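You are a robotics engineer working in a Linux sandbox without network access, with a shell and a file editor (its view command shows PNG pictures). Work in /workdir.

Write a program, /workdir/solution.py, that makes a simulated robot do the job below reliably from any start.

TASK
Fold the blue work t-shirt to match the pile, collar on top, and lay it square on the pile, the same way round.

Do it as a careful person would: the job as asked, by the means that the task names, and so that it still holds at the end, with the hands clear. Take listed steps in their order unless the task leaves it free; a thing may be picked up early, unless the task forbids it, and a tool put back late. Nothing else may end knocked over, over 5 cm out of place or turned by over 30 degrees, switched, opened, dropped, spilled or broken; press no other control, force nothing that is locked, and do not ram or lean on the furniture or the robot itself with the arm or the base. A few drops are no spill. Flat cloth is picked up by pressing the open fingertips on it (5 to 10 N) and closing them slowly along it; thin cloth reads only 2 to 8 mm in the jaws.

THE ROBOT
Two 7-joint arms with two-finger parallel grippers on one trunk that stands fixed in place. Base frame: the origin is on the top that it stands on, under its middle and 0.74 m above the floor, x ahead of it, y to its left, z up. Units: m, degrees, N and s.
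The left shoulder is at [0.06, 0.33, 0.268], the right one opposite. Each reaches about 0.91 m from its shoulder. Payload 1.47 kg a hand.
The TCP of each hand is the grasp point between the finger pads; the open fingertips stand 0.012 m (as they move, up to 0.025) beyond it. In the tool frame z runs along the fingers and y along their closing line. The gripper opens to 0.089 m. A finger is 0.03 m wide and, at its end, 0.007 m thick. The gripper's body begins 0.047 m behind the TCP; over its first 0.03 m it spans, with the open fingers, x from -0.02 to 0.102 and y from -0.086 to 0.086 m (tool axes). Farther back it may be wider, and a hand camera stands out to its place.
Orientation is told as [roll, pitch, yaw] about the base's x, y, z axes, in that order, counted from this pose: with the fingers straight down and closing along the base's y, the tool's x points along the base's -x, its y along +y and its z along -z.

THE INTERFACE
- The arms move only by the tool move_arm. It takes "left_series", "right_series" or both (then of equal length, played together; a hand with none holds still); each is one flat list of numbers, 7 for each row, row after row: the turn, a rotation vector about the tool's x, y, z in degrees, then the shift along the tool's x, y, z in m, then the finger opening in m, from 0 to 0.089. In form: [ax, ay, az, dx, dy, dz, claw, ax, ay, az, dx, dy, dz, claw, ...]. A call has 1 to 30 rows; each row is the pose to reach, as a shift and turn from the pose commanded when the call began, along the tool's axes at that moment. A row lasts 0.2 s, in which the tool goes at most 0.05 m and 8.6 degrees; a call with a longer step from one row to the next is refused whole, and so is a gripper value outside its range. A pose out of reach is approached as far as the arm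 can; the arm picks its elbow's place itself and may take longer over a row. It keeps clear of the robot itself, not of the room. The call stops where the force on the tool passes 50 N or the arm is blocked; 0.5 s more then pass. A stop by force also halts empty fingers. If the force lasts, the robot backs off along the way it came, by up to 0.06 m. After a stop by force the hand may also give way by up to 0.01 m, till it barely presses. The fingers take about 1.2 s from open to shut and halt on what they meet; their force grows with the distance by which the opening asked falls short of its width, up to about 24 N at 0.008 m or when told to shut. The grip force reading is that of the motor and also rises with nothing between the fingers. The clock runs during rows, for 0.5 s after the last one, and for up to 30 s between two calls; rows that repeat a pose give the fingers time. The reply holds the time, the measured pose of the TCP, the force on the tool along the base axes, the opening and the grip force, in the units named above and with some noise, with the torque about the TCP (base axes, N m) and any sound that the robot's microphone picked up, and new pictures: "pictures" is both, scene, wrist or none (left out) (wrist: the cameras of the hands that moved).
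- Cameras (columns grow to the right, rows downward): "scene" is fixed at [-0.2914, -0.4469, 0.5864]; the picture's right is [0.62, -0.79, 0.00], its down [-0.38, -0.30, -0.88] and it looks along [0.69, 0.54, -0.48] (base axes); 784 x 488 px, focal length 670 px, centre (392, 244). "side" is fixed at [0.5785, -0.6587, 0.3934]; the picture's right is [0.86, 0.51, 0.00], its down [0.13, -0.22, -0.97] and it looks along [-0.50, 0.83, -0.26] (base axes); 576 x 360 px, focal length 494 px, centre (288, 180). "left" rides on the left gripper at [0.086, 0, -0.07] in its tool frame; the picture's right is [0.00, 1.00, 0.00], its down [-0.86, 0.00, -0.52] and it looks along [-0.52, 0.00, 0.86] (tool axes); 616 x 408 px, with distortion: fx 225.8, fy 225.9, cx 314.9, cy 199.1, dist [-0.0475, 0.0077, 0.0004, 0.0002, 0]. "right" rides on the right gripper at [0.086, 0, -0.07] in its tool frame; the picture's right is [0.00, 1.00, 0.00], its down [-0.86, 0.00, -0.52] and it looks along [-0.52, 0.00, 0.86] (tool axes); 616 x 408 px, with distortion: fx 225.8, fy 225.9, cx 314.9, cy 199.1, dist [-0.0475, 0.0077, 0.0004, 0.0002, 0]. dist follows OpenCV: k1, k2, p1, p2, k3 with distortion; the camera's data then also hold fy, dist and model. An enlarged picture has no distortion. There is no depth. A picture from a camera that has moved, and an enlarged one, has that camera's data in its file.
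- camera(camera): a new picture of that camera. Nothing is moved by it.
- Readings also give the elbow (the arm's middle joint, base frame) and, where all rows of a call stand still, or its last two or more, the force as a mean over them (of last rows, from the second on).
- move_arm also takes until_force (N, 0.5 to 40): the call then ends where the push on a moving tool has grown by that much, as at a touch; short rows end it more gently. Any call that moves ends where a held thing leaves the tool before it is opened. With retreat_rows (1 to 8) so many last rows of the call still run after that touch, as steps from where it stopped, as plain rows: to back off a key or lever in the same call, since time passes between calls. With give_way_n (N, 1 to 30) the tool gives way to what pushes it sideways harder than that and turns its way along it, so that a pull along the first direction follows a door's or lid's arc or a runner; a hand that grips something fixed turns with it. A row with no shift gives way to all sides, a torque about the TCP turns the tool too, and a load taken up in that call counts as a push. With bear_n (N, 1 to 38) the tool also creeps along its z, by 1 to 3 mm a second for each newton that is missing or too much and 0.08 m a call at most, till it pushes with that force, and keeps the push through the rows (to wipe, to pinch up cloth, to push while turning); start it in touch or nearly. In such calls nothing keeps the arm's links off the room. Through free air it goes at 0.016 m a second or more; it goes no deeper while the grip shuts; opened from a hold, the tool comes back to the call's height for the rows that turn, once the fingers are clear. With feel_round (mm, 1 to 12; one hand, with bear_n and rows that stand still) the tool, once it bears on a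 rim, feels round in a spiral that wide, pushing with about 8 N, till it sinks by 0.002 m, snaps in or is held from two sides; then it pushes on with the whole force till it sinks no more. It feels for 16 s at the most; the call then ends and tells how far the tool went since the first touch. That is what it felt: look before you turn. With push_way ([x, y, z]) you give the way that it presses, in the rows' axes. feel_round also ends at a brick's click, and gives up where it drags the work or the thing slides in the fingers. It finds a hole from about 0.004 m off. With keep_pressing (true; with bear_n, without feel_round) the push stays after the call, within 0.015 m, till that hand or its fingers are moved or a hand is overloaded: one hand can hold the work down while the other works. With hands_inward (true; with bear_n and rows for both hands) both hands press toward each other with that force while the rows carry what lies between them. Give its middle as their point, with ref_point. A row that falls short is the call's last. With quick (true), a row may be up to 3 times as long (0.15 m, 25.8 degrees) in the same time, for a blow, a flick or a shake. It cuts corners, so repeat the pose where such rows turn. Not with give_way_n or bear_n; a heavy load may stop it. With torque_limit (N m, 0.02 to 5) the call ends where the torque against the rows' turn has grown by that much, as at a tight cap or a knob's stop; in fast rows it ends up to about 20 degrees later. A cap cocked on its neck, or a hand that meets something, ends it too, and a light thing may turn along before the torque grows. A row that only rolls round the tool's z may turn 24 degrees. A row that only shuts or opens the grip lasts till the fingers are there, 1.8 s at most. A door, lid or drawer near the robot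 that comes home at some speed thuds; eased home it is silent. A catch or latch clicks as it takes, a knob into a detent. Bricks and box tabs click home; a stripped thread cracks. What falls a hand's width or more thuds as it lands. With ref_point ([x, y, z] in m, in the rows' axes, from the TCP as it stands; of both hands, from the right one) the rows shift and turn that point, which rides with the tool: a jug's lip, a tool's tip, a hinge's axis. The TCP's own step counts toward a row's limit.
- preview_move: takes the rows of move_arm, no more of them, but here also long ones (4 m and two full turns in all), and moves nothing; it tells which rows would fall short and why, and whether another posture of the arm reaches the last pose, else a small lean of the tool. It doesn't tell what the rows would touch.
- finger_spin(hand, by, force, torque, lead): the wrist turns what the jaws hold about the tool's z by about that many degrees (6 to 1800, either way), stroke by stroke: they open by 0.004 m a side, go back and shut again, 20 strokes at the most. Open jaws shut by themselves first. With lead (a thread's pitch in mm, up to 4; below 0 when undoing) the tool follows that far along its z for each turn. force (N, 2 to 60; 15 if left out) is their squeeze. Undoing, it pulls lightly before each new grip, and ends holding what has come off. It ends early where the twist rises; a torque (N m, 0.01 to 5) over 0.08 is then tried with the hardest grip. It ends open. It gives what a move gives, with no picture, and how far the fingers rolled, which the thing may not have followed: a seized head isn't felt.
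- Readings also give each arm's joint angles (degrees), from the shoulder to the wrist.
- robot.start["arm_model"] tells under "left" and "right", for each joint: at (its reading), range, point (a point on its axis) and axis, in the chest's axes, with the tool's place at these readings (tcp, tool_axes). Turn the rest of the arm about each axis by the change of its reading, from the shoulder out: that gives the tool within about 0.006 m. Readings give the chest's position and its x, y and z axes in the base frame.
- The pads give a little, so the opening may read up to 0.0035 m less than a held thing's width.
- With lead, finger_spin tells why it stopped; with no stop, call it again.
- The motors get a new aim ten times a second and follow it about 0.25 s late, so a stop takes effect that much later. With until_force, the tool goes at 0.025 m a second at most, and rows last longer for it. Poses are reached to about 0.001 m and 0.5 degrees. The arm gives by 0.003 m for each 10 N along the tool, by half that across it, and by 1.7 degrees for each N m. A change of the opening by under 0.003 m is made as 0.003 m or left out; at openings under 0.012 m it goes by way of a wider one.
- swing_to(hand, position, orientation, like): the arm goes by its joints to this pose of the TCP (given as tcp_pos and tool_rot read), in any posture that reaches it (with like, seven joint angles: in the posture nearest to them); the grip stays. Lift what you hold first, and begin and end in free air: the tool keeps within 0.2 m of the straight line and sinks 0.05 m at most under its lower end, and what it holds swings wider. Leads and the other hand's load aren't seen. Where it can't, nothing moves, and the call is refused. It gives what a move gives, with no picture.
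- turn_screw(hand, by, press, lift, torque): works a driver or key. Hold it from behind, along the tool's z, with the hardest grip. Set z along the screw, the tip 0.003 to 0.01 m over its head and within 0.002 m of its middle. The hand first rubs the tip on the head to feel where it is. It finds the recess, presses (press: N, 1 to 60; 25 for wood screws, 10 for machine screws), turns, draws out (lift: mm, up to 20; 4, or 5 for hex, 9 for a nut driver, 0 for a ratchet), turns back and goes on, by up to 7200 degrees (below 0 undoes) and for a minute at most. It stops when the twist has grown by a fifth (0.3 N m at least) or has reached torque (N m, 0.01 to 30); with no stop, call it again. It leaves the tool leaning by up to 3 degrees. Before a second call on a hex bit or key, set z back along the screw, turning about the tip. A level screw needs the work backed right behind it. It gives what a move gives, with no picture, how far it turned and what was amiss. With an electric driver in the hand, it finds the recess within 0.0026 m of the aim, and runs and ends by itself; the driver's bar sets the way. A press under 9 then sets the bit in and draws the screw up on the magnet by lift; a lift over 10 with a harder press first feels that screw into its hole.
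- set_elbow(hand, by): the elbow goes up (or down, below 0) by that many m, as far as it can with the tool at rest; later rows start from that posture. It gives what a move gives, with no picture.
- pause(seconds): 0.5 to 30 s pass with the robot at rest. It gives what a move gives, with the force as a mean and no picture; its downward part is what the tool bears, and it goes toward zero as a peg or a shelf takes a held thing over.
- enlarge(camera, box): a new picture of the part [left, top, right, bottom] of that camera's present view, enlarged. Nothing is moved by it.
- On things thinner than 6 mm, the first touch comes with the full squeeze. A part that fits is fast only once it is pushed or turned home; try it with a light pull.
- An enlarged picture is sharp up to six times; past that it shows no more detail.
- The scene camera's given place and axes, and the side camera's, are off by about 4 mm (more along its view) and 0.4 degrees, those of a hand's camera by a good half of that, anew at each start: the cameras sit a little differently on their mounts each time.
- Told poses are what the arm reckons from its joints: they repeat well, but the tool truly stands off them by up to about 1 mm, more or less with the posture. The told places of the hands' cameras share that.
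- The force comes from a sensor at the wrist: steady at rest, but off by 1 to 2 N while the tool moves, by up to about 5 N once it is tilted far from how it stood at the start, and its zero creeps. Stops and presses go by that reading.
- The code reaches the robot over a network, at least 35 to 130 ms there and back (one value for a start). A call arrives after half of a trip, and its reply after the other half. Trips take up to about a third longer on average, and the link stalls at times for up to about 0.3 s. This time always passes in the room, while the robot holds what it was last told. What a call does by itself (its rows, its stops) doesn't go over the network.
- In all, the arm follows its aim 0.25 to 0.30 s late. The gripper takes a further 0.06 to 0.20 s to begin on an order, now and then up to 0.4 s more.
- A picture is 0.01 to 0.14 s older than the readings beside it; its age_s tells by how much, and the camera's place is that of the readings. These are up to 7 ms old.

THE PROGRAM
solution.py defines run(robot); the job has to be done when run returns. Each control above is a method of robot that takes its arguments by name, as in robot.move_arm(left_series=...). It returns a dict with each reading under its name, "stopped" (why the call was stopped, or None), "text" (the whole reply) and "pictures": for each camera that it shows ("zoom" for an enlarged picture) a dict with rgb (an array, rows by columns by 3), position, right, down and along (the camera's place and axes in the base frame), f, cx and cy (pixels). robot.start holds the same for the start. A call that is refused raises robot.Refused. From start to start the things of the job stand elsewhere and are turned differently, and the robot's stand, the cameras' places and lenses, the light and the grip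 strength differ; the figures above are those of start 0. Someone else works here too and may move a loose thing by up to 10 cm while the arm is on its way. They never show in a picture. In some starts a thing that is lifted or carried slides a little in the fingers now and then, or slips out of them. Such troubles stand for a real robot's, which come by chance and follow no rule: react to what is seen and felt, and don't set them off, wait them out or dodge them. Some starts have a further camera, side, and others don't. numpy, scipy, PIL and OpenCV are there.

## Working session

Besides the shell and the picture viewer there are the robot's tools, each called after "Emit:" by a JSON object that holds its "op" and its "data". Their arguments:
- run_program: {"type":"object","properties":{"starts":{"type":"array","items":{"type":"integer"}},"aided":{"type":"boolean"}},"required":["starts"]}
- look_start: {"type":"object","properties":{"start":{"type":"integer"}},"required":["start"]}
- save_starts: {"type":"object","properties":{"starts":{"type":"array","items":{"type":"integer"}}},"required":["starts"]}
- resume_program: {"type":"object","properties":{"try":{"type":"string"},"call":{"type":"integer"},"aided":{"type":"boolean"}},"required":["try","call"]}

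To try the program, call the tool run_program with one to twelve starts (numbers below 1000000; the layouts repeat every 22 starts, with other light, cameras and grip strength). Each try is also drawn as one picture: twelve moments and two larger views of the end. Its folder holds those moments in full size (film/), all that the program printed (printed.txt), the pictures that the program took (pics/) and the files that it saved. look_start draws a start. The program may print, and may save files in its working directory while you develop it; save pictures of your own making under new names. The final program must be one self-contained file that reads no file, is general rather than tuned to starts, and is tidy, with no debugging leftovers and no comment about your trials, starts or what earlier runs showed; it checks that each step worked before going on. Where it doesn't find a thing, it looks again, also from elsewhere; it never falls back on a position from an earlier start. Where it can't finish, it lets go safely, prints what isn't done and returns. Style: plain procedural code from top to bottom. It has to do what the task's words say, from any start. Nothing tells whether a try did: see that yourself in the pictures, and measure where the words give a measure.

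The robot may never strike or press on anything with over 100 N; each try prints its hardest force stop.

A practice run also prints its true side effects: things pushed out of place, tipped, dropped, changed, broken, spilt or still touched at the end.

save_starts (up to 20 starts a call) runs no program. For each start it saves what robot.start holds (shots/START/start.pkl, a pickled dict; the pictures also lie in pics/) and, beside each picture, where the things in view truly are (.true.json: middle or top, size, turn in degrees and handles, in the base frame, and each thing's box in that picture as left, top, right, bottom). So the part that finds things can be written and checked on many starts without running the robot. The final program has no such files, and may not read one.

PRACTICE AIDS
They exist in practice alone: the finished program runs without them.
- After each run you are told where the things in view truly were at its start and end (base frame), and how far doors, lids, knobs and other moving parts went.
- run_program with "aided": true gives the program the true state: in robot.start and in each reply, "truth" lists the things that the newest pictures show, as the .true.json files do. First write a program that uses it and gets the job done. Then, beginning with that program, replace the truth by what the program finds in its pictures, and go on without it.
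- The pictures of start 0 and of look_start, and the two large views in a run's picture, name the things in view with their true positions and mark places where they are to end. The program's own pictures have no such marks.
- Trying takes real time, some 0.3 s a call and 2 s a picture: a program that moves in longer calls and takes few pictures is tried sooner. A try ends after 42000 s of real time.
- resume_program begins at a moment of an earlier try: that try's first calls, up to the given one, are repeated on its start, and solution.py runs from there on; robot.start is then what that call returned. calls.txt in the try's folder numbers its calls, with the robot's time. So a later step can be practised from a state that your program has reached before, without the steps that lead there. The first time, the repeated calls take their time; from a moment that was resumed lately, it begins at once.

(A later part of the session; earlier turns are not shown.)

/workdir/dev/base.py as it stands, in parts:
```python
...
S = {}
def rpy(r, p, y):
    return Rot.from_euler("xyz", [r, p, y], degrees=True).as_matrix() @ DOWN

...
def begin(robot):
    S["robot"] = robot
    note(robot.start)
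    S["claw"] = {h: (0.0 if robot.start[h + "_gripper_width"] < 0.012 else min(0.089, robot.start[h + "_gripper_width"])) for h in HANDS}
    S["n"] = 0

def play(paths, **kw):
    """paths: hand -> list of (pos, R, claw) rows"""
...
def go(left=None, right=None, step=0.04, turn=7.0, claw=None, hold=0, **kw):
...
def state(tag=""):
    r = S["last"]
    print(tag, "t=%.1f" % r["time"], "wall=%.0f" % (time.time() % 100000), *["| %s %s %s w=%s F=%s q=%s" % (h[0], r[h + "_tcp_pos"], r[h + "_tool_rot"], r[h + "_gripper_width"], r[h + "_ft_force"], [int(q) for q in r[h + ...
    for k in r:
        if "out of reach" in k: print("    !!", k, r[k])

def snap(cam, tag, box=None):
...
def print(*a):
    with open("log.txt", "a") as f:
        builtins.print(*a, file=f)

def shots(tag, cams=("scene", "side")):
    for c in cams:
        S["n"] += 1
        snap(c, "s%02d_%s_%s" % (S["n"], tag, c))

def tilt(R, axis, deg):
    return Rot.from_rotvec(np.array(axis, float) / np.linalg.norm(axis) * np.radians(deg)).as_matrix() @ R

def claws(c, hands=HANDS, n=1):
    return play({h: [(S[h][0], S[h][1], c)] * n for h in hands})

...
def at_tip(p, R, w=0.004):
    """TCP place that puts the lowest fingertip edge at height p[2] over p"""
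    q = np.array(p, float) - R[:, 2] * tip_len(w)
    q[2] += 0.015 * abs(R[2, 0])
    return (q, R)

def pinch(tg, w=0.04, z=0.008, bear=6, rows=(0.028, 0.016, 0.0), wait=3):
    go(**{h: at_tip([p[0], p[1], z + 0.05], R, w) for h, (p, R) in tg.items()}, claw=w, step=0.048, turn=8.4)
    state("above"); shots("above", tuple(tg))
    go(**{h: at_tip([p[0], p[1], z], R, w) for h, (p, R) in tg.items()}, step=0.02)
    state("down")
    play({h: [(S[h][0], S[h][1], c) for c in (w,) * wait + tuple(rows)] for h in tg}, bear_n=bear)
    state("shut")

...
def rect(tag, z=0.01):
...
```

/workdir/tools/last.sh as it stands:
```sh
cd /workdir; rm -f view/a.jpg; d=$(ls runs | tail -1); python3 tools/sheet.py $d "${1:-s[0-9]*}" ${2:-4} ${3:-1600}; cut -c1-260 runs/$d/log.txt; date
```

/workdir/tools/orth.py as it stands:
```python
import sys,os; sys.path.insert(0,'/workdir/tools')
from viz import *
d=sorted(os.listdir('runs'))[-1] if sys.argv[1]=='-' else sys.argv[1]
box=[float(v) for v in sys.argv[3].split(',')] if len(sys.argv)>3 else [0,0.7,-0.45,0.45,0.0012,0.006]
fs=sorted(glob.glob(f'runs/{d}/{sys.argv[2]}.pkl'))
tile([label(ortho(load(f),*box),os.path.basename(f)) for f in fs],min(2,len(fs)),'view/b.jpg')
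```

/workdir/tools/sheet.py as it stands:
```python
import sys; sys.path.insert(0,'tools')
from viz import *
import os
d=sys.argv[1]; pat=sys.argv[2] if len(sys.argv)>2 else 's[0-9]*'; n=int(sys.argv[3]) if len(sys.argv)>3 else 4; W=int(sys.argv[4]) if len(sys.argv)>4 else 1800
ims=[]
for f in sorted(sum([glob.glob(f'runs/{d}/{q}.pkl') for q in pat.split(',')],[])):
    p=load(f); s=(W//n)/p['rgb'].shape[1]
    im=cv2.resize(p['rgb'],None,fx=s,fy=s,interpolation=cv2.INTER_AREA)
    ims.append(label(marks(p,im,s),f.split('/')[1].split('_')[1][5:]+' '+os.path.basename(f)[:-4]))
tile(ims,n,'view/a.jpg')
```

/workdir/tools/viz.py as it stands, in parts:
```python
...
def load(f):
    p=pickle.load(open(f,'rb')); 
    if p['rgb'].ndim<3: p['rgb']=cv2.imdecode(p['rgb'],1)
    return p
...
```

View /workdir/view/a.jpg

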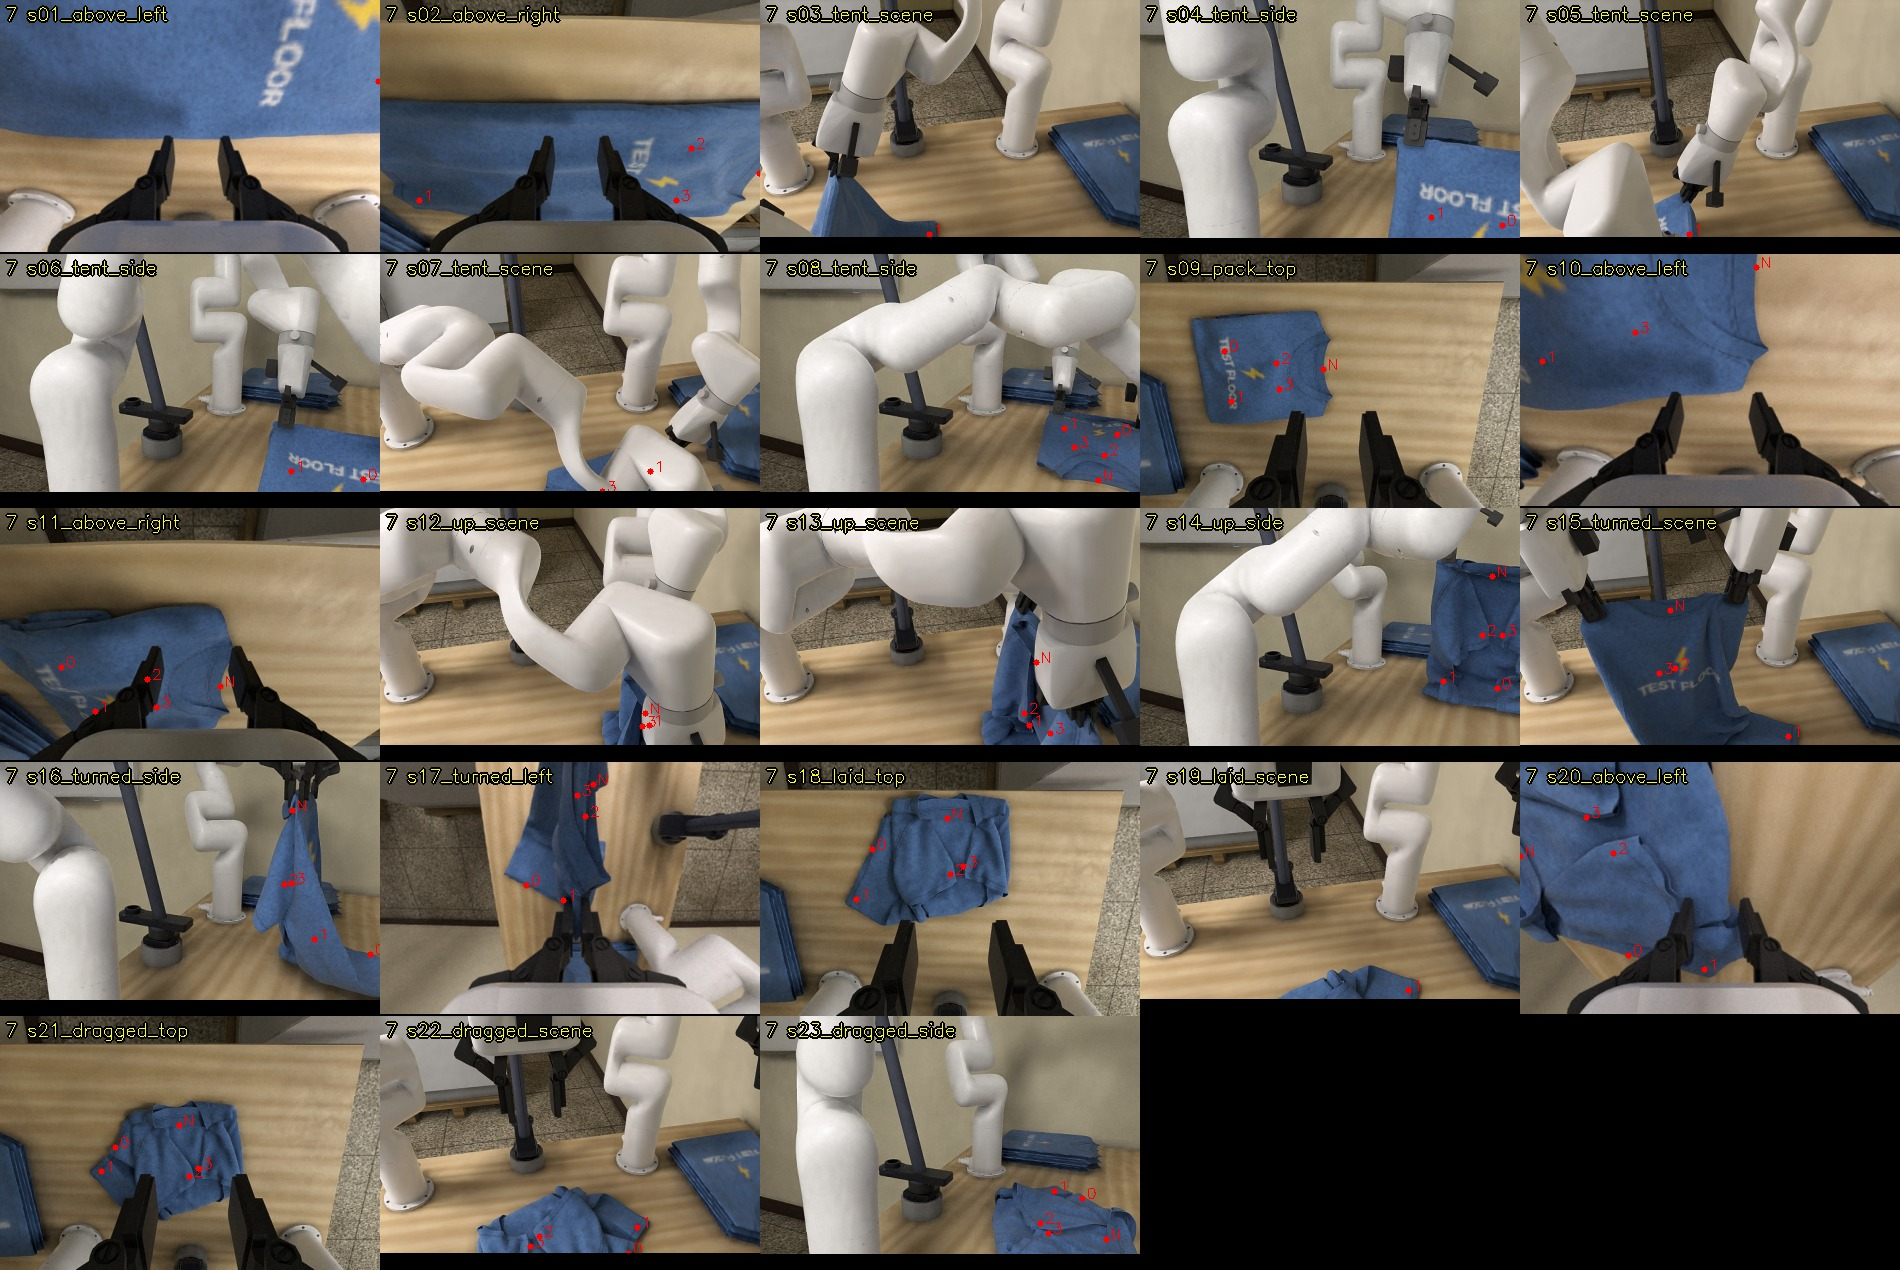

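View /workdir/view/b.jpg

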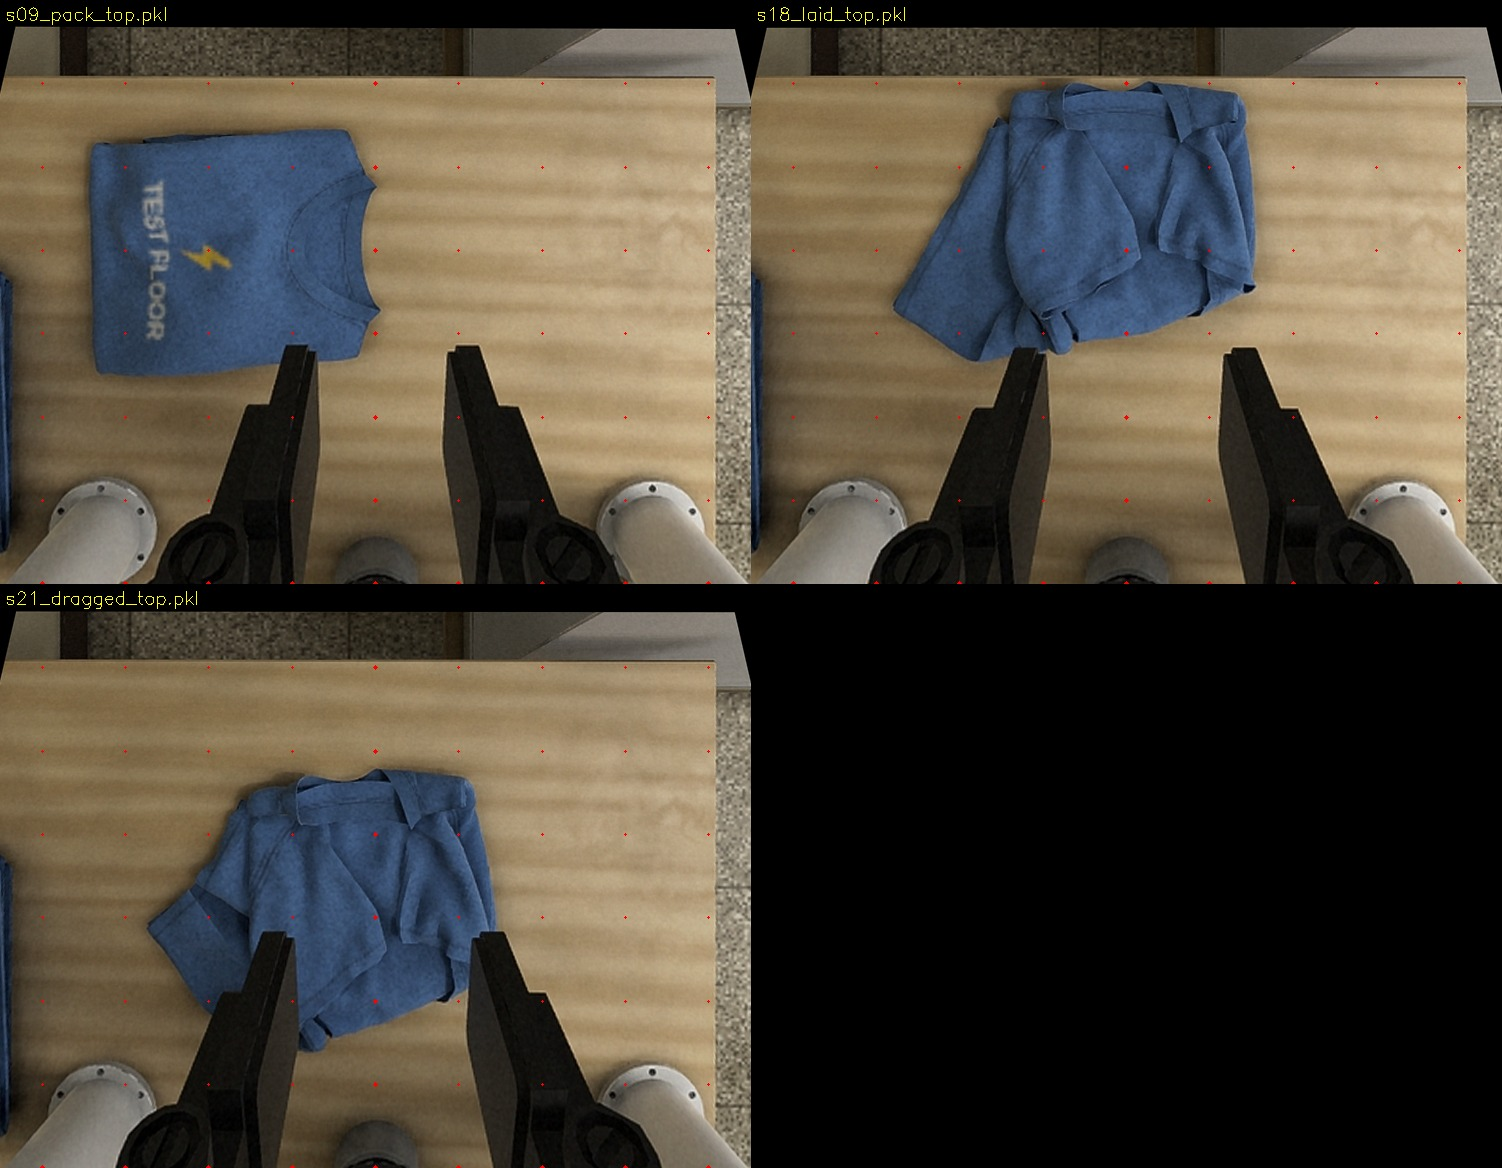

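```bash
cd /workdir && python3 - <<'E'
import json,glob,pickle,numpy as np
for s in range(22):
    got={}
    for f in glob.glob(f'shots/{s}/**/*.true.json',recursive=True)+glob.glob(f'shots/{s+22}/**/*.true.json',recursive=True):
        d=json.load(open(f))
        for t in (d if isinstance(d,list) else d.get('things',d.get('truth',[]))):
            got.setdefault(t['name'],t)
    print(s,[(k[:22],[v for kk,v in t.items() if kk in('middle','top','turn','turn_deg','center','yaw','pos')]) for k,t in got.items() if 'pile' in k or 'fold' in k])
print(got.keys()); print([t for k,t in got.items() if 'blue work t-shirt'!=k][:3])
st=pickle.load(open('shots/7/start.pkl','rb')); print(st['arm_model']['left'])
E
```

```text
0 []
1 [('folded work t-shirt', [127.0])]
2 [('folded work t-shirt', [-95.0])]
3 [('folded work t-shirt', [95.0])]
4 [('folded work t-shirt', [88.0])]
5 [('folded work t-shirt', [142.0])]
6 []
7 []
8 [('folded work t-shirt', [98.0])]
9 [('folded work t-shirt', [134.0])]
10 []
11 [('folded work t-shirt', [129.0])]
12 [('folded work t-shirt', [128.0])]
13 [('folded work t-shirt', [85.0])]
14 [('folded work t-shirt', [88.0])]
15 [('folded work t-shirt', [140.0])]
16 [('folded work t-shirt', [124.0])]
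17 [('folded work t-shirt', [-85.0])]
18 []
19 [('folded work t-shirt', [139.0])]
20 [('folded work t-shirt', [99.0])]
21 [('folded work t-shirt', [123.0])]
dict_keys(['blue work t-shirt', 'folded work t-shirt'])
[{'name': 'folded work t-shirt', 'centre': [0.54, -0.445, 0.049], 'size': [0.286, 0.372, 0.02], 'yaw': 123.0, 'tilt': 0, 'foot_top_z': [0.039, 0.059], 'box': [482, 334, 576, 360]}]
{'at': [36.82, -25.09, -16.89, 128.92, -7.29, 75.42, -156.69], 'range': [[-175.0, 175.0], [-116.0, 118.0], [-175.0, 175.0], [-3.0, 181.0], [-175.0, 175.0], [-95.0, 178.0], [-175.0, 175.0]], 'point': [[0.06, 0.33, 0.0], [0.06, 0.33, 0.0], [-0.0395, 0.4045, 0.2654], [0.0061, 0.3894, 0.2867], [0.3322, 0.2596, 0.2743], [0.3322, 0.2596, 0.2743], [0.4018, 0.2296, 0.1772]], 'axis': [[0.0, 0.0, -1.0], [0.5993, 0.8005, 0.0], [0.3394, -0.2541, -0.9057], [0.3629, 0.9237, -0.1232], [-0.8884, 0.3828, 0.2533], [0.3956, 0.9184, -0.0005], [0.0017, -0.0003, 1.0]], 'slides': [False, False, False, False, False, False, False], 'tcp': [0.4015, 0.2296, 0.0274], 'tool_axes': [[-1.0, 0.0, 0.0017], [0.0, 1.0, 0.0003], [-0.0017, 0.0003, -1.0]]}
```

```bash
cd /workdir && python3 - <<'E'
import json,glob,pickle,numpy as np
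for s in range(22):
    got={}
    for f in glob.glob(f'shots/{s}/**/*.true.json',recursive=True)+glob.glob(f'shots/{s+22}/**/*.true.json',recursive=True):
        d=json.load(open(f))
        for t in (d if isinstance(d,list) else d.get('things',d.get('truth',[]))):
            got.setdefault(t['name'],t)
    p=got.get('folded work t-shirt',{}); b=got.get('blue work t-shirt',{})
    print(s,p.get('centre'),p.get('yaw'),p.get('size'),'|',[c[:2] for c in b.get('own_corners',[])],b.get('neck'))
E
ls runs/011_start7 runs/007_start7 runs/005_start2; cat runs/012_start7/calls.txt | cut -c1-100 | tail -58 | head -20
```

```text
0 None None None | [[0.33, -0.265], [0.164, 0.165], [0.09, 0.211], [0.361, -0.33]] [0.156, -0.067, 0.015]
1 [0.596, -0.427, 0.049] 127.0 [0.286, 0.372, 0.02] | [[0.403, -0.118], [0.044, 0.171], [-0.056, 0.157], [0.461, -0.167]] [0.208, 0.021, 0.047]
2 [0.225, 0.575, 0.049] -95.0 [0.286, 0.372, 0.02] | [[0.213, 0.228], [0.253, -0.237], [0.309, -0.301], [0.197, 0.288]] [0.345, -0.014, 0.011]
3 [0.362, -0.247, 0.049] 95.0 [0.286, 0.372, 0.02] | [[0.279, 0.09], [0.301, 0.55], [0.243, 0.627], [0.28, 0.023]] [0.209, 0.361, 0.034]
4 [0.37, -0.26, 0.049] 88.0 [0.286, 0.372, 0.02] | [[0.363, 0.087], [0.182, 0.511], [0.101, 0.564], [0.399, 0.023]] [0.236, 0.299, 0.039]
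5 [0.547, -0.457, 0.049] 142.0 [0.286, 0.372, 0.02] | [[0.471, -0.121], [0.089, 0.144], [0.005, 0.136], [0.536, -0.15]] [0.206, -0.06, 0.002]
6 None None None | [[0.198, -0.244], [0.221, 0.219], [0.162, 0.295], [0.202, -0.311]] [0.122, 0.013, 0.03]
7 None None None | [[0.221, 0.281], [0.236, -0.181], [0.296, -0.239], [0.207, 0.347]] [0.305, 0.033, 0.038]
8 [0.351, -0.26, 0.049] 98.0 [0.286, 0.372, 0.02] | [[0.195, 0.105], [0.36, 0.537], [0.333, 0.622], [0.182, 0.035]] [0.196, 0.368, 0.018]
9 [0.641, -0.33, 0.049] 134.0 [0.286, 0.372, 0.02] | [[0.379, -0.221], [0.113, 0.156], [0.023, 0.175], [0.424, -0.281]] [0.22, -0.032, 0.048]
10 None None None | [[0.187, -0.225], [0.351, 0.211], [0.321, 0.3], [0.175, -0.293]] [0.24, 0.03, 0.058]
11 [0.582, -0.392, 0.049] 129.0 [0.286, 0.372, 0.02] | [[0.437, -0.15], [0.125, 0.192], [0.034, 0.2], [0.487, -0.193]] [0.2, -0.002, 0.041]
12 [0.559, -0.438, 0.049] 128.0 [0.286, 0.372, 0.02] | [[0.441, -0.123], [0.079, 0.161], [-0.006, 0.16], [0.504, -0.163]] [0.177, -0.057, 0.005]
13 [0.366, -0.266, 0.049] 85.0 [0.286, 0.372, 0.02] | [[0.339, 0.09], [0.289, 0.549], [0.209, 0.615], [0.354, 0.012]] [0.225, 0.324, 0.028]
14 [0.367, -0.236, 0.049] 88.0 [0.286, 0.372, 0.02] | [[0.358, 0.037], [0.239, 0.482], [0.175, 0.544], [0.387, -0.026]] [0.208, 0.256, 0.018]
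15 [0.558, -0.352, 0.049] 140.0 [0.286, 0.372, 0.02] | [[0.403, -0.088], [0.021, 0.173], [-0.078, 0.17], [0.463, -0.129]] [0.186, 0.021, 0.041]
16 [0.528, -0.394, 0.049] 124.0 [0.286, 0.372, 0.02] | [[0.238, -0.27], [0.073, 0.162], [-0.023, 0.212], [0.254, -0.346]] [0.134, -0.036, 0.041]
17 [0.251, 0.57, 0.049] -85.0 [0.286, 0.372, 0.02] | [[0.295, 0.269], [0.121, -0.157], [0.153, -0.241], [0.324, 0.34]] [0.229, 0.014, 0.047]
18 None None None | [[0.353, -0.155], [0.022, 0.168], [-0.076, 0.173], [0.418, -0.188]] [0.171, 0.004, 0.042]
19 [0.563, -0.407, 0.049] 139.0 [0.286, 0.372, 0.02] | [[0.481, -0.129], [0.118, 0.157], [0.023, 0.153], [0.543, -0.164]] [0.226, -0.053, 0.008]
20 [0.355, -0.235, 0.049] 99.0 [0.286, 0.372, 0.02] | [[0.436, 0.036], [0.262, 0.463], [0.183, 0.512], [0.463, -0.031]] [0.255, 0.235, 0.01]
21 [0.54, -0.445, 0.049] 123.0 [0.286, 0.372, 0.02] | [[0.477, -0.129], [0.116, 0.16], [0.027, 0.151], [0.534, -0.164]] [0.222, -0.03, 0.035]
runs/005_start2:
calls.txt
film
film.png
log.txt
near.pkl
pics
printed.txt
solution.py
top_left.pkl
top_right.pkl
zoom.pkl

runs/007_start7:
calls.txt
film
film.png
log.txt
pics
printed.txt
s01_above_left.pkl
s02_above_right.pkl
s03_closed_left.pkl
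s04_closed_right.pkl
s05_lift_left.pkl
s06_lift_right.pkl
s07_lift_scene.pkl
s08_lift_side.pkl
s09_high_scene.pkl
s10_high_side.pkl
s11_wide_left.pkl
s12_wide_right.pkl
s13_wide_scene.pkl
s14_wide_side.pkl
solution.py
top.pkl

runs/011_start7:
calls.txt
film
film.png
log.txt
pics
printed.txt
s01_above_left.pkl
s02_above_right.pkl
s03_lift_scene.pkl
s04_hang_scene.pkl
s05_hang_side.pkl
s06_hang_left.pkl
s07_hang_right.pkl
s08_mid_scene.pkl
s09_mid_side.pkl
s10_mid2_scene.pkl
s11_mid2_side.pkl
s12_strip_top.pkl
s13_strip_scene.pkl
s14_strip_side.pkl
s15_above_left.pkl
s16_above_right.pkl
s17_half_scene.pkl
s18_half_scene.pkl
s19_half_side.pkl
s20_half_left.pkl
s21_half_right.pkl
s22_pack_top.pkl
s23_pack_scene.pkl
s24_pack_side.pkl
solution.py
78 126.5 s camera
79 126.7 s camera
80 129.0 s move_arm
81 130.9 s move_arm
82 131.0 s camera
83 131.2 s camera
84 132.5 s move_arm
85 140.2 s move_arm
86 143.2 s move_arm
87 143.3 s camera
88 143.5 s camera
89 146.2 s move_arm
90 146.5 s camera
91 146.6 s camera
92 148.9 s move_arm
93 150.8 s move_arm
94 150.9 s camera
95 151.1 s camera
96 152.6 s move_arm
97 154.8 s move_arm
```

```bash
cd /workdir && python3 tools/orth.py 012_start7 's22_dragged_scene' -0.1,0.7,0.1,0.9,0.0012,0.059
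```

```text
(no output)
```

View /workdir/view/b.jpg

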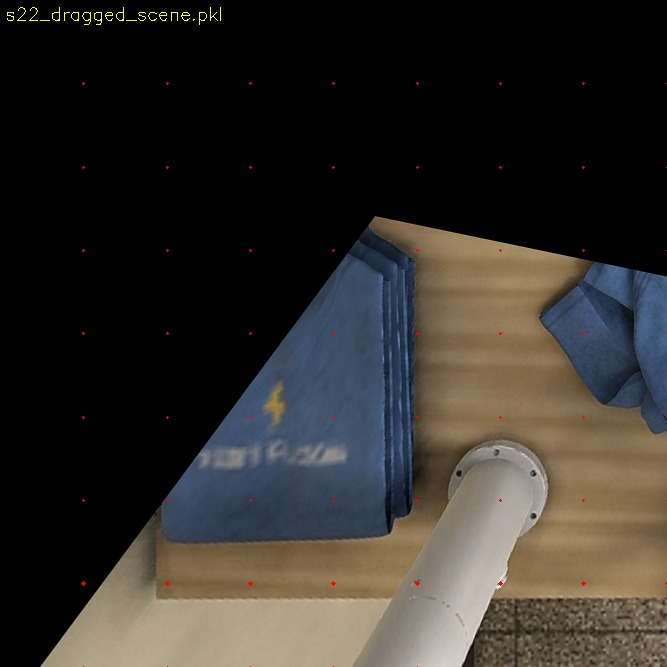

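```bash
cd /workdir && cat > dev/e4.py <<'E'

def pair(c, z, ang, d, lean=0):
    e = np.array([np.cos(np.radians(ang)), np.sin(np.radians(ang))])
    a, b = np.array(c) - e * d / 2, np.array(c) + e * d / 2
    return dict(left=at_tip([*a, z], tilt(rpy(0, 0, 180 + ang), [1, 0, 0], -lean)), right=at_tip([*b, z], tilt(rpy(0, 0, 180 + ang), [1, 0, 0], lean)))

def via(ways, step=0.045, turn=8.0, **kw):
    cur = {h: S[h] for h in ways[0]}
    paths = {h: [] for h in cur}
    for w in ways:
        n = 1
        for h, (p, R) in w.items():
            n = max(n, int(np.ceil(np.linalg.norm(p - cur[h][0]) / step)), int(np.ceil(np.degrees(Rot.from_matrix(cur[h][1].T @ R).magnitude()) / turn)))
        for h, (p, R) in w.items():
            p0, R0 = cur[h]; v = Rot.from_matrix(R0.T @ R).as_rotvec()
            paths[h] += [(p0 + (p - p0) * t, R0 @ Rot.from_rotvec(v * t).as_matrix(), S["claw"][h]) for t in np.arange(1, n + 1) / n]
            cur[h] = (np.array(p, float), R)
    play(paths, **kw); state("via")

def carry(c, z, ang, d, lean=8):
    # ang: collar direction
    f = np.array([np.cos(np.radians(ang)), np.sin(np.radians(ang)), 0]); e = np.array([-f[1], f[0]])
    a, b = np.array(c) + e * d / 2, np.array(c) - e * d / 2
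    return dict(left=at_tip([*a, z], tilt(rpy(0, 0, 180 + ang), f, -lean)), right=at_tip([*b, z], tilt(rpy(0, 0, 180 + ang), f, lean)))

def run(robot):
    begin(robot)
    y, x0, x1 = 0.0, 0.284, 0.504
    c = (x0 + x1) / 2; d = x1 - x0
    via([pair([c, y + a], z, 0, d, l) for a, z, l in ((-0.13, 0.24, 20), (0.05, 0.27, 20), (0.2, 0.26, 25))]); shots("tent")
    via([pair([c, y + a], z, 0, d, l) for a, z, l in ((0.3, 0.17, 32), (0.36, 0.05, 35), (0.37, 0.022, 35))]); shots("tent", ("scene",))
    claws(0.03)
    via([pair([c, y + 0.33], 0.12, 0, d, 35)])
    P = rect("pack")
    y0 = np.percentile(P[:, 1], 1.5)
    xs = P[abs(P[:, 1] - y0 - 0.05) < 0.01, 0]
    x0, x1 = xs.min() + 0.028, xs.max() - 0.028
    ya, yb = [P[abs(P[:, 0] - x) < 0.01, 1].min() + 0.035 for x in (x0, x1)]
    y = (ya + yb) / 2
    c = (x0 + x1) / 2; d = x1 - x0
    w = carry([c, y], 0.2, -90, d)
    via([w])
    pinch({"left": ([x1, yb], w["left"][1]), "right": ([x0, ya], w["right"][1])}, z=0.012, w=0.056, rows=(0.042, 0.028, 0.016, 0))
    via([carry([c, y + 0.06], 0.17, -90, d), carry([c, y + 0.10], 0.30, -80, d), carry([c - 0.04, 0.08], 0.35, -50, d)]); shots("up")
    via([carry([0.26, 0], 0.35, 0, d)]); shots("turned", ("scene", "side", "left"))
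    via([carry([0.24, 0], 0.29, 0, d), carry([0.36, 0], 0.24, 0, d), carry([0.5, 0], 0.10, 0, d), carry([0.55, 0], 0.05, 0, d), carry([0.55, 0], 0.015, 0, d)])
    shots("down", ("scene", "left"))
    claws(0.05)
    via([carry([0.55, 0], 0.12, 0, d)])
    P = rect("laid"); shots("laid", ("scene",))
    yc = P[:, 1].mean(); x = P[abs(P[:, 1] - yc) < 0.01, 0].min() + 0.025
    go(right=([0.4, -0.3, 0.4], None))
    R = rpy(0, 0, 90)
    pinch({"left": ([x, yc], R)}, z=0.012, w=0.05)
    via([dict(left=at_tip([x - 0.01, yc, 0.02], R)), dict(left=at_tip([x - 0.08, yc, 0.02], R))], step=0.02)
    claws(0.04, ("left",))
    via([dict(left=at_tip([x - 0.08, yc, 0.15], R)), dict(left=(np.array([0.4, 0.3, 0.4]), R))])
    P = rect("dragged"); shots("dragged", ("side",))
    xc = P[:, 0].mean(); y = P[abs(P[:, 0] - xc) < 0.01, 1].max() - 0.025
    go(right=([0.4, -0.3, 0.4], None))
    R = rpy(0, 0, 180)
    pinch({"left": ([xc, y], R)}, z=0.012, w=0.056, rows=(0.042, 0.028, 0.016, 0))
    via([dict(left=at_tip([xc, y + 0.01, 0.02], R)), dict(left=at_tip([xc, 0.3, 0.02], R))], step=0.025); shots("side")
    via([dict(left=at_tip([xc, 0.38, 0.12], R)), dict(left=at_tip([xc - 0.02, 0.50, 0.12], R))], step=0.025); shots("climb")
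    via([dict(left=at_tip([xc - 0.05, 0.58, 0.08], R)), dict(left=at_tip([xc - 0.05, 0.68, 0.075], R))], step=0.025); shots("on")
    claws(0.05, ("left",))
    via([dict(left=at_tip([xc - 0.05, 0.66, 0.16], R)), dict(left=(np.array([0.36, 0.55, 0.45]), rpy(0, 15, 180)))])
    S["n"] += 1
    snap("left", "s%02d_pile_top" % S["n"], [135, 70, 495, 310]); shots("end")
    print(robot.preview_move(left_series=[0, 0, 0, -0.2, 0, 0, 0.05, 0, 0, 0, -0.6, 0, 0, 0.05, 0, 0, 0, 0, -0.8, 0, 0.05]))
E
cat dev/base.py dev/e4.py > solution.py; python3 -c "import solution"
```

```text
(no output)
```

Emit:
{"op": "resume_program", "data": {"try": "012_start7", "call": 85, "aided": true}}

```text
start 7: the program ran to its end; ended at 247 s after 61 calls; force stops 1, the hardest at 65 N; side effects: none; picture: runs/013_start7/film.png
truly, at the start (base frame, m): blue work t-shirt middle [0.222, 0.047, 0.019], its own corners (two of the hem, then the upper outer ends) [[0.221, 0.281, 0.002], [0.236, -0.181, 0.002], [0.296, -0.239, 0.013], [0.207, 0.347, 0.017]], the middle of its top edge [0.305, 0.033, 0.038], 30% lying open
truly, at the end (base frame, m): blue work t-shirt middle [0.327, 0.437, 0.035], its own corners (two of the hem, then the upper outer ends) [[0.303, 0.357, 0.011], [0.237, 0.263, 0.001], [0.477, 0.194, 0.009], [0.349, 0.619, 0.06]], the middle of its top edge [0.517, 0.557, 0.002], 45% lying open; folded work t-shirt middle [0.223, 0.589, 0.049], turned -88.0 degrees; folded work t-shirt middle [0.233, 0.578, 0.029], turned -87.0 degrees
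```

```bash
cd /workdir && bash tools/last.sh 's[0-9]*' 5 1900 && python3 tools/orth.py - '*_top' 0,0.7,-0.25,0.8,0.0014,0.012; tail -1 runs/$(ls runs | tail -1)/log.txt
```

```text
via t=144.9 wall=44627 | l [0.2845, 0.21, 0.2808] [24.9, -0.2, 179.8] w=0.0053 F=[-0.4, -0.1, 0.1] q=[45, -61, -27, 154, -1, 71, 28] | r [0.5019, 0.1884, 0.278] [-24.9, 0.2, -179.9] w=0.0027 F=[-0.3, 0.5, -1.0] q=[35, 28, 11, 78, 14, 56, 39]
    truth s01_tent_scene [0.396, 0.175, 0.106] 0.27 [[0.446, 0.172, 0.011], [0.31, 0.171, 0.002], [0.373, 0.171, 0.03], [0.437, 0.132, 0.014]] 0.15 [0.385, 0.07, 0.002]
stopped: stopped in row 9 (left hand): the force on the tool passed its limit at 65 N (the readings are from after the stop); the commanded pose is now the measured one
via t=147.9 wall=44673 | l [0.2833, 0.3793, 0.0578] [35.0, -0.3, 179.9] w=0.0053 F=[0.1, -0.1, 1.8] q=[37, -52, -88, 161, -32, 54, -10] | r [0.5047, 0.3507, 0.0586] [-34.7, 0.0, -179.8] w=0.0027 F=[-0.2, 1.0, -0.2] q=[46, 69, 14, 48, 14, 36, 38]
    truth s03_tent_scene [0.398, 0.239, 0.017] 0.052 [[0.445, 0.173, 0.009], [0.31, 0.171, 0.001], [0.375, 0.177, 0.018], [0.439, 0.135, 0.021]] 0.28 [0.386, 0.076, 0.002]
via t=152.7 wall=44737 | l [0.2834, 0.3451, 0.1396] [35.5, 0.1, 179.6] w=0.0299 F=[-0.8, -0.2, 0.3] q=[29, -62, -66, 162, -21, 66, -2] | r [0.5042, 0.3154, 0.1396] [-34.9, 0.1, -179.9] w=0.0296 F=[-0.4, 0.7, -0.3] q=[42, 53, 15, 64, 16, 36, 37]
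rect pack ((0.41408950090408325, 0.22834038734436035), (0.3475838899612427, 0.34253549575805664), 89.30130004882812) 0.095856
via t=160.7 wall=44743 | l [0.5585, 0.1345, 0.225] [8.0, 0.3, 90.0] w=0.0299 F=[-0.1, 0.1, 0.1] q=[54, 24, -42, 91, 18, 79, -81] | r [0.2665, 0.1346, 0.2254] [-7.9, 0.2, 90.0] w=0.0296 F=[0.2, 0.9, -0.2] q=[53, 5, 15, 111, -10, 60, 164]
above t=162.0 wall=44743 | l [0.5588, 0.1279, 0.0834] [8.2, -0.1, 90.1] w=0.0559 F=[-0.4, -0.2, 0.8] q=[53, 34, -37, 101, 26, 61, -85] | r [0.2675, 0.1459, 0.0828] [-8.0, 0.0, 90.0] w=0.0556 F=[0.1, 0.3, -0.4] q=[55, 19, 13, 118, -18, 40, 172]
down t=163.6 wall=44753 | l [0.5587, 0.1274, 0.0338] [8.2, -0.1, 90.0] w=0.0559 F=[0.0, -0.3, 0.5] q=[50, 39, -34, 102, 29, 56, -87] | r [0.2666, 0.145, 0.0342] [-8.1, -0.1, 90.0] w=0.0559 F=[0.4, 0.3, 1.7] q=[59, 25, 8, 120, -20, 33, 174]
shut t=172.3 wall=44925 | l [0.5571, 0.1266, 0.0279] [8.2, -0.2, 89.8] w=0.0071 F=[-4.9, -0.4, 6.4] q=[50, 39, -33, 102, 29, 55, -87] | r [0.2709, 0.1454, 0.0328] [-8.7, -0.2, 89.8] w=0.0068 F=[3.0, 0.2, 6.5] q=[60, 25, 8, 119, -21, 33, 175]
via t=176.6 wall=44994 | l [0.4825, 0.1736, 0.3707] [7.8, 0.1, 130.1] w=0.0068 F=[-2.2, -2.1, -0.3] q=[24, -1, -7, 94, 6, 91, -33] | r [0.2615, -0.0148, 0.3695] [-7.7, -0.6, 130.2] w=0.0068 F=[2.1, 2.3, -0.8] q=[51, -26, 5, 120, 0, 77, 106]
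    truth s07_up_scene [0.354, 0.12, 0.175] 0.369 [[0.434, 0.169, 0.009], [0.302, 0.132, 0.001], [0.237, -0.008, 0.203], [0.486, 0.158, 0.234]] 0.18 [0.388, 0.015, 0.342]
    truth s08_up_side [0.354, 0.117, 0.175] 0.369 [[0.434, 0.169, 0.009], [0.302, 0.132, 0.001], [0.238, -0.015, 0.204], [0.486, 0.152, 0.236]] 0.17 [0.388, 0.015, 0.342]
via t=179.1 wall=45031 | l [0.2604, 0.1467, 0.3734] [8.0, 0.2, -179.8] w=0.0065 F=[0.2, -2.8, -0.1] q=[23, -44, 7, 130, 12, 89, 30] | r [0.2605, -0.1455, 0.3753] [-7.6, -0.1, -179.6] w=0.0065 F=[0.1, 3.7, -1.0] q=[62, -45, -14, 129, -5, 88, 50]
    truth s09_turned_scene [0.254, 0.015, 0.178] 0.375 [[0.35, 0.105, 0.009], [0.272, -0.001, 0.001], [0.251, -0.163, 0.209], [0.273, 0.145, 0.237]] 0.16 [0.319, -0.029, 0.349]
    truth s10_turned_side [0.256, 0.014, 0.178] 0.375 [[0.35, 0.105, 0.009], [0.272, -0.001, 0.001], [0.25, -0.165, 0.209], [0.275, 0.137, 0.238]] 0.16 [0.319, -0.029, 0.348]
    truth s11_turned_left [0.255, 0.014, 0.178] 0.375 [[0.35, 0.105, 0.009], [0.272, -0.001, 0.001], [0.249, -0.167, 0.209], [0.27, 0.136, 0.236]] 0.16 [0.319, -0.029, 0.346]
via t=182.9 wall=45087 | l [0.5496, 0.1445, 0.0415] [8.1, 0.0, -179.9] w=0.0065 F=[-0.1, -2.8, 0.2] q=[16, 24, 2, 118, 11, 34, 9] | r [0.55, -0.1475, 0.0412] [-8.2, -0.1, 179.9] w=0.0065 F=[-0.4, 2.9, -0.2] q=[53, 30, -37, 116, 39, 42, -10]
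    truth s12_down_scene [0.383, 0.013, 0.018] 0.066 [[0.351, 0.105, 0.01], [0.278, -0.004, 0.001], [0.432, -0.159, 0.004], [0.455, 0.089, 0.001]] 0.36 [0.609, -0.03, 0.013]
via t=187.0 wall=45115 | l [0.5507, 0.1458, 0.143] [7.7, -0.2, 179.9] w=0.05 F=[-0.2, 0.4, 0.3] q=[16, 14, 2, 114, 9, 49, 12] | r [0.5503, -0.1463, 0.1447] [-7.8, 0.1, 179.7] w=0.05 F=[0.2, 0.0, -0.7] q=[58, 18, -43, 114, 25, 52, 0]
    truth s14_laid_top [0.382, 0.013, 0.017] 0.065 [[0.351, 0.105, 0.01], [0.278, -0.004, 0.001], [0.432, -0.159, 0.004], [0.454, 0.089, 0.001]] 0.37 [0.614, -0.028, 0.002]
rect laid ((0.40299999713897705, 0.0), (0.37599998712539673, 0.429999977350235), 90.0) 0.12024
above t=196.9 wall=45126 | l [0.2161, 0.004, 0.0856] [0.1, -0.2, 90.2] w=0.05 F=[0.3, 0.3, 0.5] q=[45, -6, 18, 149, 3, 36, -27] | r [0.3989, -0.2996, 0.3992] [0.0, 15.2, -179.6] w=0.05 F=[0.2, 0.3, -0.2] q=[62, -49, -31, 124, -32, 87, 35]
down t=198.3 wall=45136 | l [0.2151, 0.0016, 0.0358] [-0.4, 0.3, 89.8] w=0.0503 F=[-0.2, 1.1, 4.8] q=[45, 3, 19, 151, -3, 25, -23] | r [0.3988, -0.2996, 0.3992] [0.0, 15.2, -179.6] w=0.05 F=[0.6, 0.5, -0.2] q=[62, -49, -31, 124, -32, 87, 35]
shut t=206.3 wall=45253 | l [0.2157, 0.0015, 0.0332] [-0.2, 0.4, 90.1] w=0.0068 F=[0.2, 0.5, 5.9] q=[45, 3, 19, 151, -3, 24, -23] | r [0.3988, -0.2996, 0.3992] [0.0, 15.2, -179.6] w=0.05 F=[0.3, 0.4, -0.3] q=[62, -49, -31, 124, -32, 87, 35]
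via t=208.8 wall=45290 | l [0.1339, 0.0025, 0.0407] [0.2, -0.2, 90.1] w=0.006 F=[0.8, 0.3, 0.3] q=[51, -2, 26, 156, 2, 26, -14] | r [0.3989, -0.2996, 0.3992] [0.0, 15.2, -179.6] w=0.05 F=[0.2, 0.5, -0.2] q=[62, -49, -31, 124, -32, 87, 35]
via t=213.9 wall=45320 | l [0.3978, 0.3007, 0.4005] [0.0, -0.2, 90.1] w=0.0399 F=[0.2, -0.1, -0.1] q=[37, -27, -23, 112, -10, 93, -73] | r [0.3989, -0.2996, 0.3992] [0.0, 15.2, -179.6] w=0.05 F=[0.3, 0.5, -0.3] q=[62, -49, -31, 124, -32, 87, 35]
    truth s17_dragged_top [0.313, 0.014, 0.016] 0.062 [[0.284, 0.096, 0.01], [0.207, -0.003, 0.001], [0.368, -0.154, 0.003], [0.391, 0.082, 0.001]] 0.36 [0.551, -0.028, 0.002]
rect dragged ((0.3551338016986847, -0.0033349692821502686), (0.3522534668445587, 0.4590599536895752), 79.57928466796875) 0.11630399999999999
above t=222.5 wall=45327 | l [0.3615, 0.1502, 0.082] [-0.2, 0.3, -179.8] w=0.0559 F=[-0.1, 0.3, 0.4] q=[26, -7, 4, 152, 0, 34, 30] | r [0.4002, -0.2999, 0.3996] [0.1, 15.0, 179.8] w=0.05 F=[0.2, 0.5, 0.2] q=[63, -49, -31, 123, -32, 87, 36]
down t=224.0 wall=45334 | l [0.3607, 0.148, 0.0343] [-0.2, -0.1, 179.8] w=0.0559 F=[-0.3, -0.2, 0.5] q=[26, 1, 5, 153, 0, 25, 31] | r [0.4002, -0.2999, 0.3996] [0.1, 15.0, 179.8] w=0.05 F=[0.2, 0.6, 0.0] q=[63, -49, -31, 123, -32, 87, 36]
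shut t=232.7 wall=45478 | l [0.3625, 0.1477, 0.0287] [0.2, 0.2, 179.8] w=0.0065 F=[0.1, -0.5, 5.7] q=[26, 3, 5, 153, 0, 23, 31] | r [0.4002, -0.2999, 0.3996] [0.1, 15.0, 179.8] w=0.05 F=[0.4, 0.7, 0.0] q=[63, -49, -31, 123, -32, 87, 36]
via t=234.8 wall=45508 | l [0.3586, 0.3009, 0.0416] [0.1, -0.1, 179.9] w=0.006 F=[-0.2, -0.4, 0.2] q=[13, -8, -8, 163, -2, 25, 7] | r [0.4003, -0.2998, 0.3996] [0.1, 15.0, 179.8] w=0.05 F=[0.2, 0.7, 0.1] q=[63, -49, -31, 123, -32, 87, 36]
    truth s20_side_scene [0.323, 0.101, 0.015] 0.056 [[0.285, 0.133, 0.011], [0.219, 0.029, 0.001], [0.374, -0.15, 0.003], [0.392, 0.246, 0.001]] 0.44 [0.55, 0.13, 0.002]
via t=238.1 wall=45548 | l [0.3412, 0.5003, 0.1453] [-0.3, -0.4, -179.7] w=0.006 F=[0.0, -0.3, -0.5] q=[-3, -23, -27, 151, -14, 50, -19] | r [0.4003, -0.2999, 0.3996] [0.1, 15.0, 179.8] w=0.05 F=[0.3, 0.5, 0.0] q=[63, -49, -31, 123, -32, 87, 36]
    truth s22_climb_scene [0.33, 0.29, 0.035] 0.155 [[0.291, 0.258, 0.011], [0.241, 0.14, 0.001], [0.462, 0.043, 0.005], [0.368, 0.466, 0.07]] 0.46 [0.525, 0.395, 0.002]
    truth s23_climb_side [0.33, 0.29, 0.035] 0.155 [[0.291, 0.258, 0.011], [0.241, 0.14, 0.001], [0.462, 0.043, 0.005], [0.369, 0.465, 0.07]] 0.46 [0.525, 0.395, 0.002]
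via t=240.9 wall=45589 | l [0.3122, 0.6789, 0.0991] [0.0, 0.0, 179.8] w=0.006 F=[-0.2, -1.0, 0.2] q=[-8, 6, -46, 135, 6, 40, -59] | r [0.4002, -0.2999, 0.3996] [0.1, 15.0, 179.8] w=0.05 F=[0.2, 0.6, 0.1] q=[63, -49, -31, 123, -32, 87, 36]
    truth s24_on_scene [0.327, 0.438, 0.037] 0.109 [[0.303, 0.357, 0.011], [0.237, 0.263, 0.001], [0.477, 0.194, 0.009], [0.349, 0.62, 0.06]] 0.45 [0.517, 0.557, 0.002]
via t=246.1 wall=45627 | l [0.3616, 0.5512, 0.4499] [-0.1, 14.8, -179.9] w=0.0496 F=[0.1, 0.4, 0.5] q=[-2, -30, -26, 108, -6, 85, -27] | r [0.4003, -0.2999, 0.3996] [0.1, 15.0, 179.8] w=0.05 F=[0.3, 0.8, -0.3] q=[63, -48, -31, 123, -32, 87, 36]
    truth s26_pile_top [0.327, 0.437, 0.035] 0.101 [[0.303, 0.357, 0.011], [0.237, 0.263, 0.001], [0.477, 0.194, 0.009], [0.349, 0.619, 0.06]] 0.45 [0.517, 0.557, 0.002]
{'stopped': None, 'text': 'left hand would fall short: row 3 (row 3: the arm is stretched; short by 0.498 m and 0.0 degrees; no clear posture reaches the last pose from here)', 'left hand would fall short': 'row 3 (row 3: the arm is stretched; short by 0.498 m
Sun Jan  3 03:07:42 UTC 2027
{'stopped': None, 'text': 'left hand would fall short: row 3 (row 3: the arm is stretched; short by 0.498 m and 0.0 degrees; no clear posture reaches the last pose from here)', 'left hand would fall short': 'row 3 (row 3: the arm is stretched; short by 0.498 m and 0.0 degrees; no clear posture reaches the last pose from here)', 'truth': [{'name': 'blue work t-shirt', 'centre': [0.327, 0.437, 0.035], 'corners': [[0.159, 0.268, 0.026], [0.471, 0.169, 0.007], [0.503, 0.636, 0.002], [0.272, 0.697, 0.065]], 'top_z': 0.101, 'own_corners': [[0.303, 0.357, 0.011], [0.237, 0.263, 0.001], [0.477, 0.194, 0.009], [0.349, 0.619, 0.06]], 'lies_open': 0.45, 'neck': [0.517, 0.557, 0.002]}, {'name':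 'folded work t-shirt', 'centre': [0.223, 0.589, 0.049], 'size': [0.286, 0.372, 0.02], 'yaw': -88.0, 'tilt': 0, 'foot_top_z': [0.039, 0.059]}, {'name': 'folded work t-shirt', 'centre': [0.233, 0.578, 0.029], 'size': [0.286, 0.372, 0.02], 'yaw': -87.0, 'tilt': 0, 'foot_top_z': [0.016, 0.041]}], 'pictures': {}}
```

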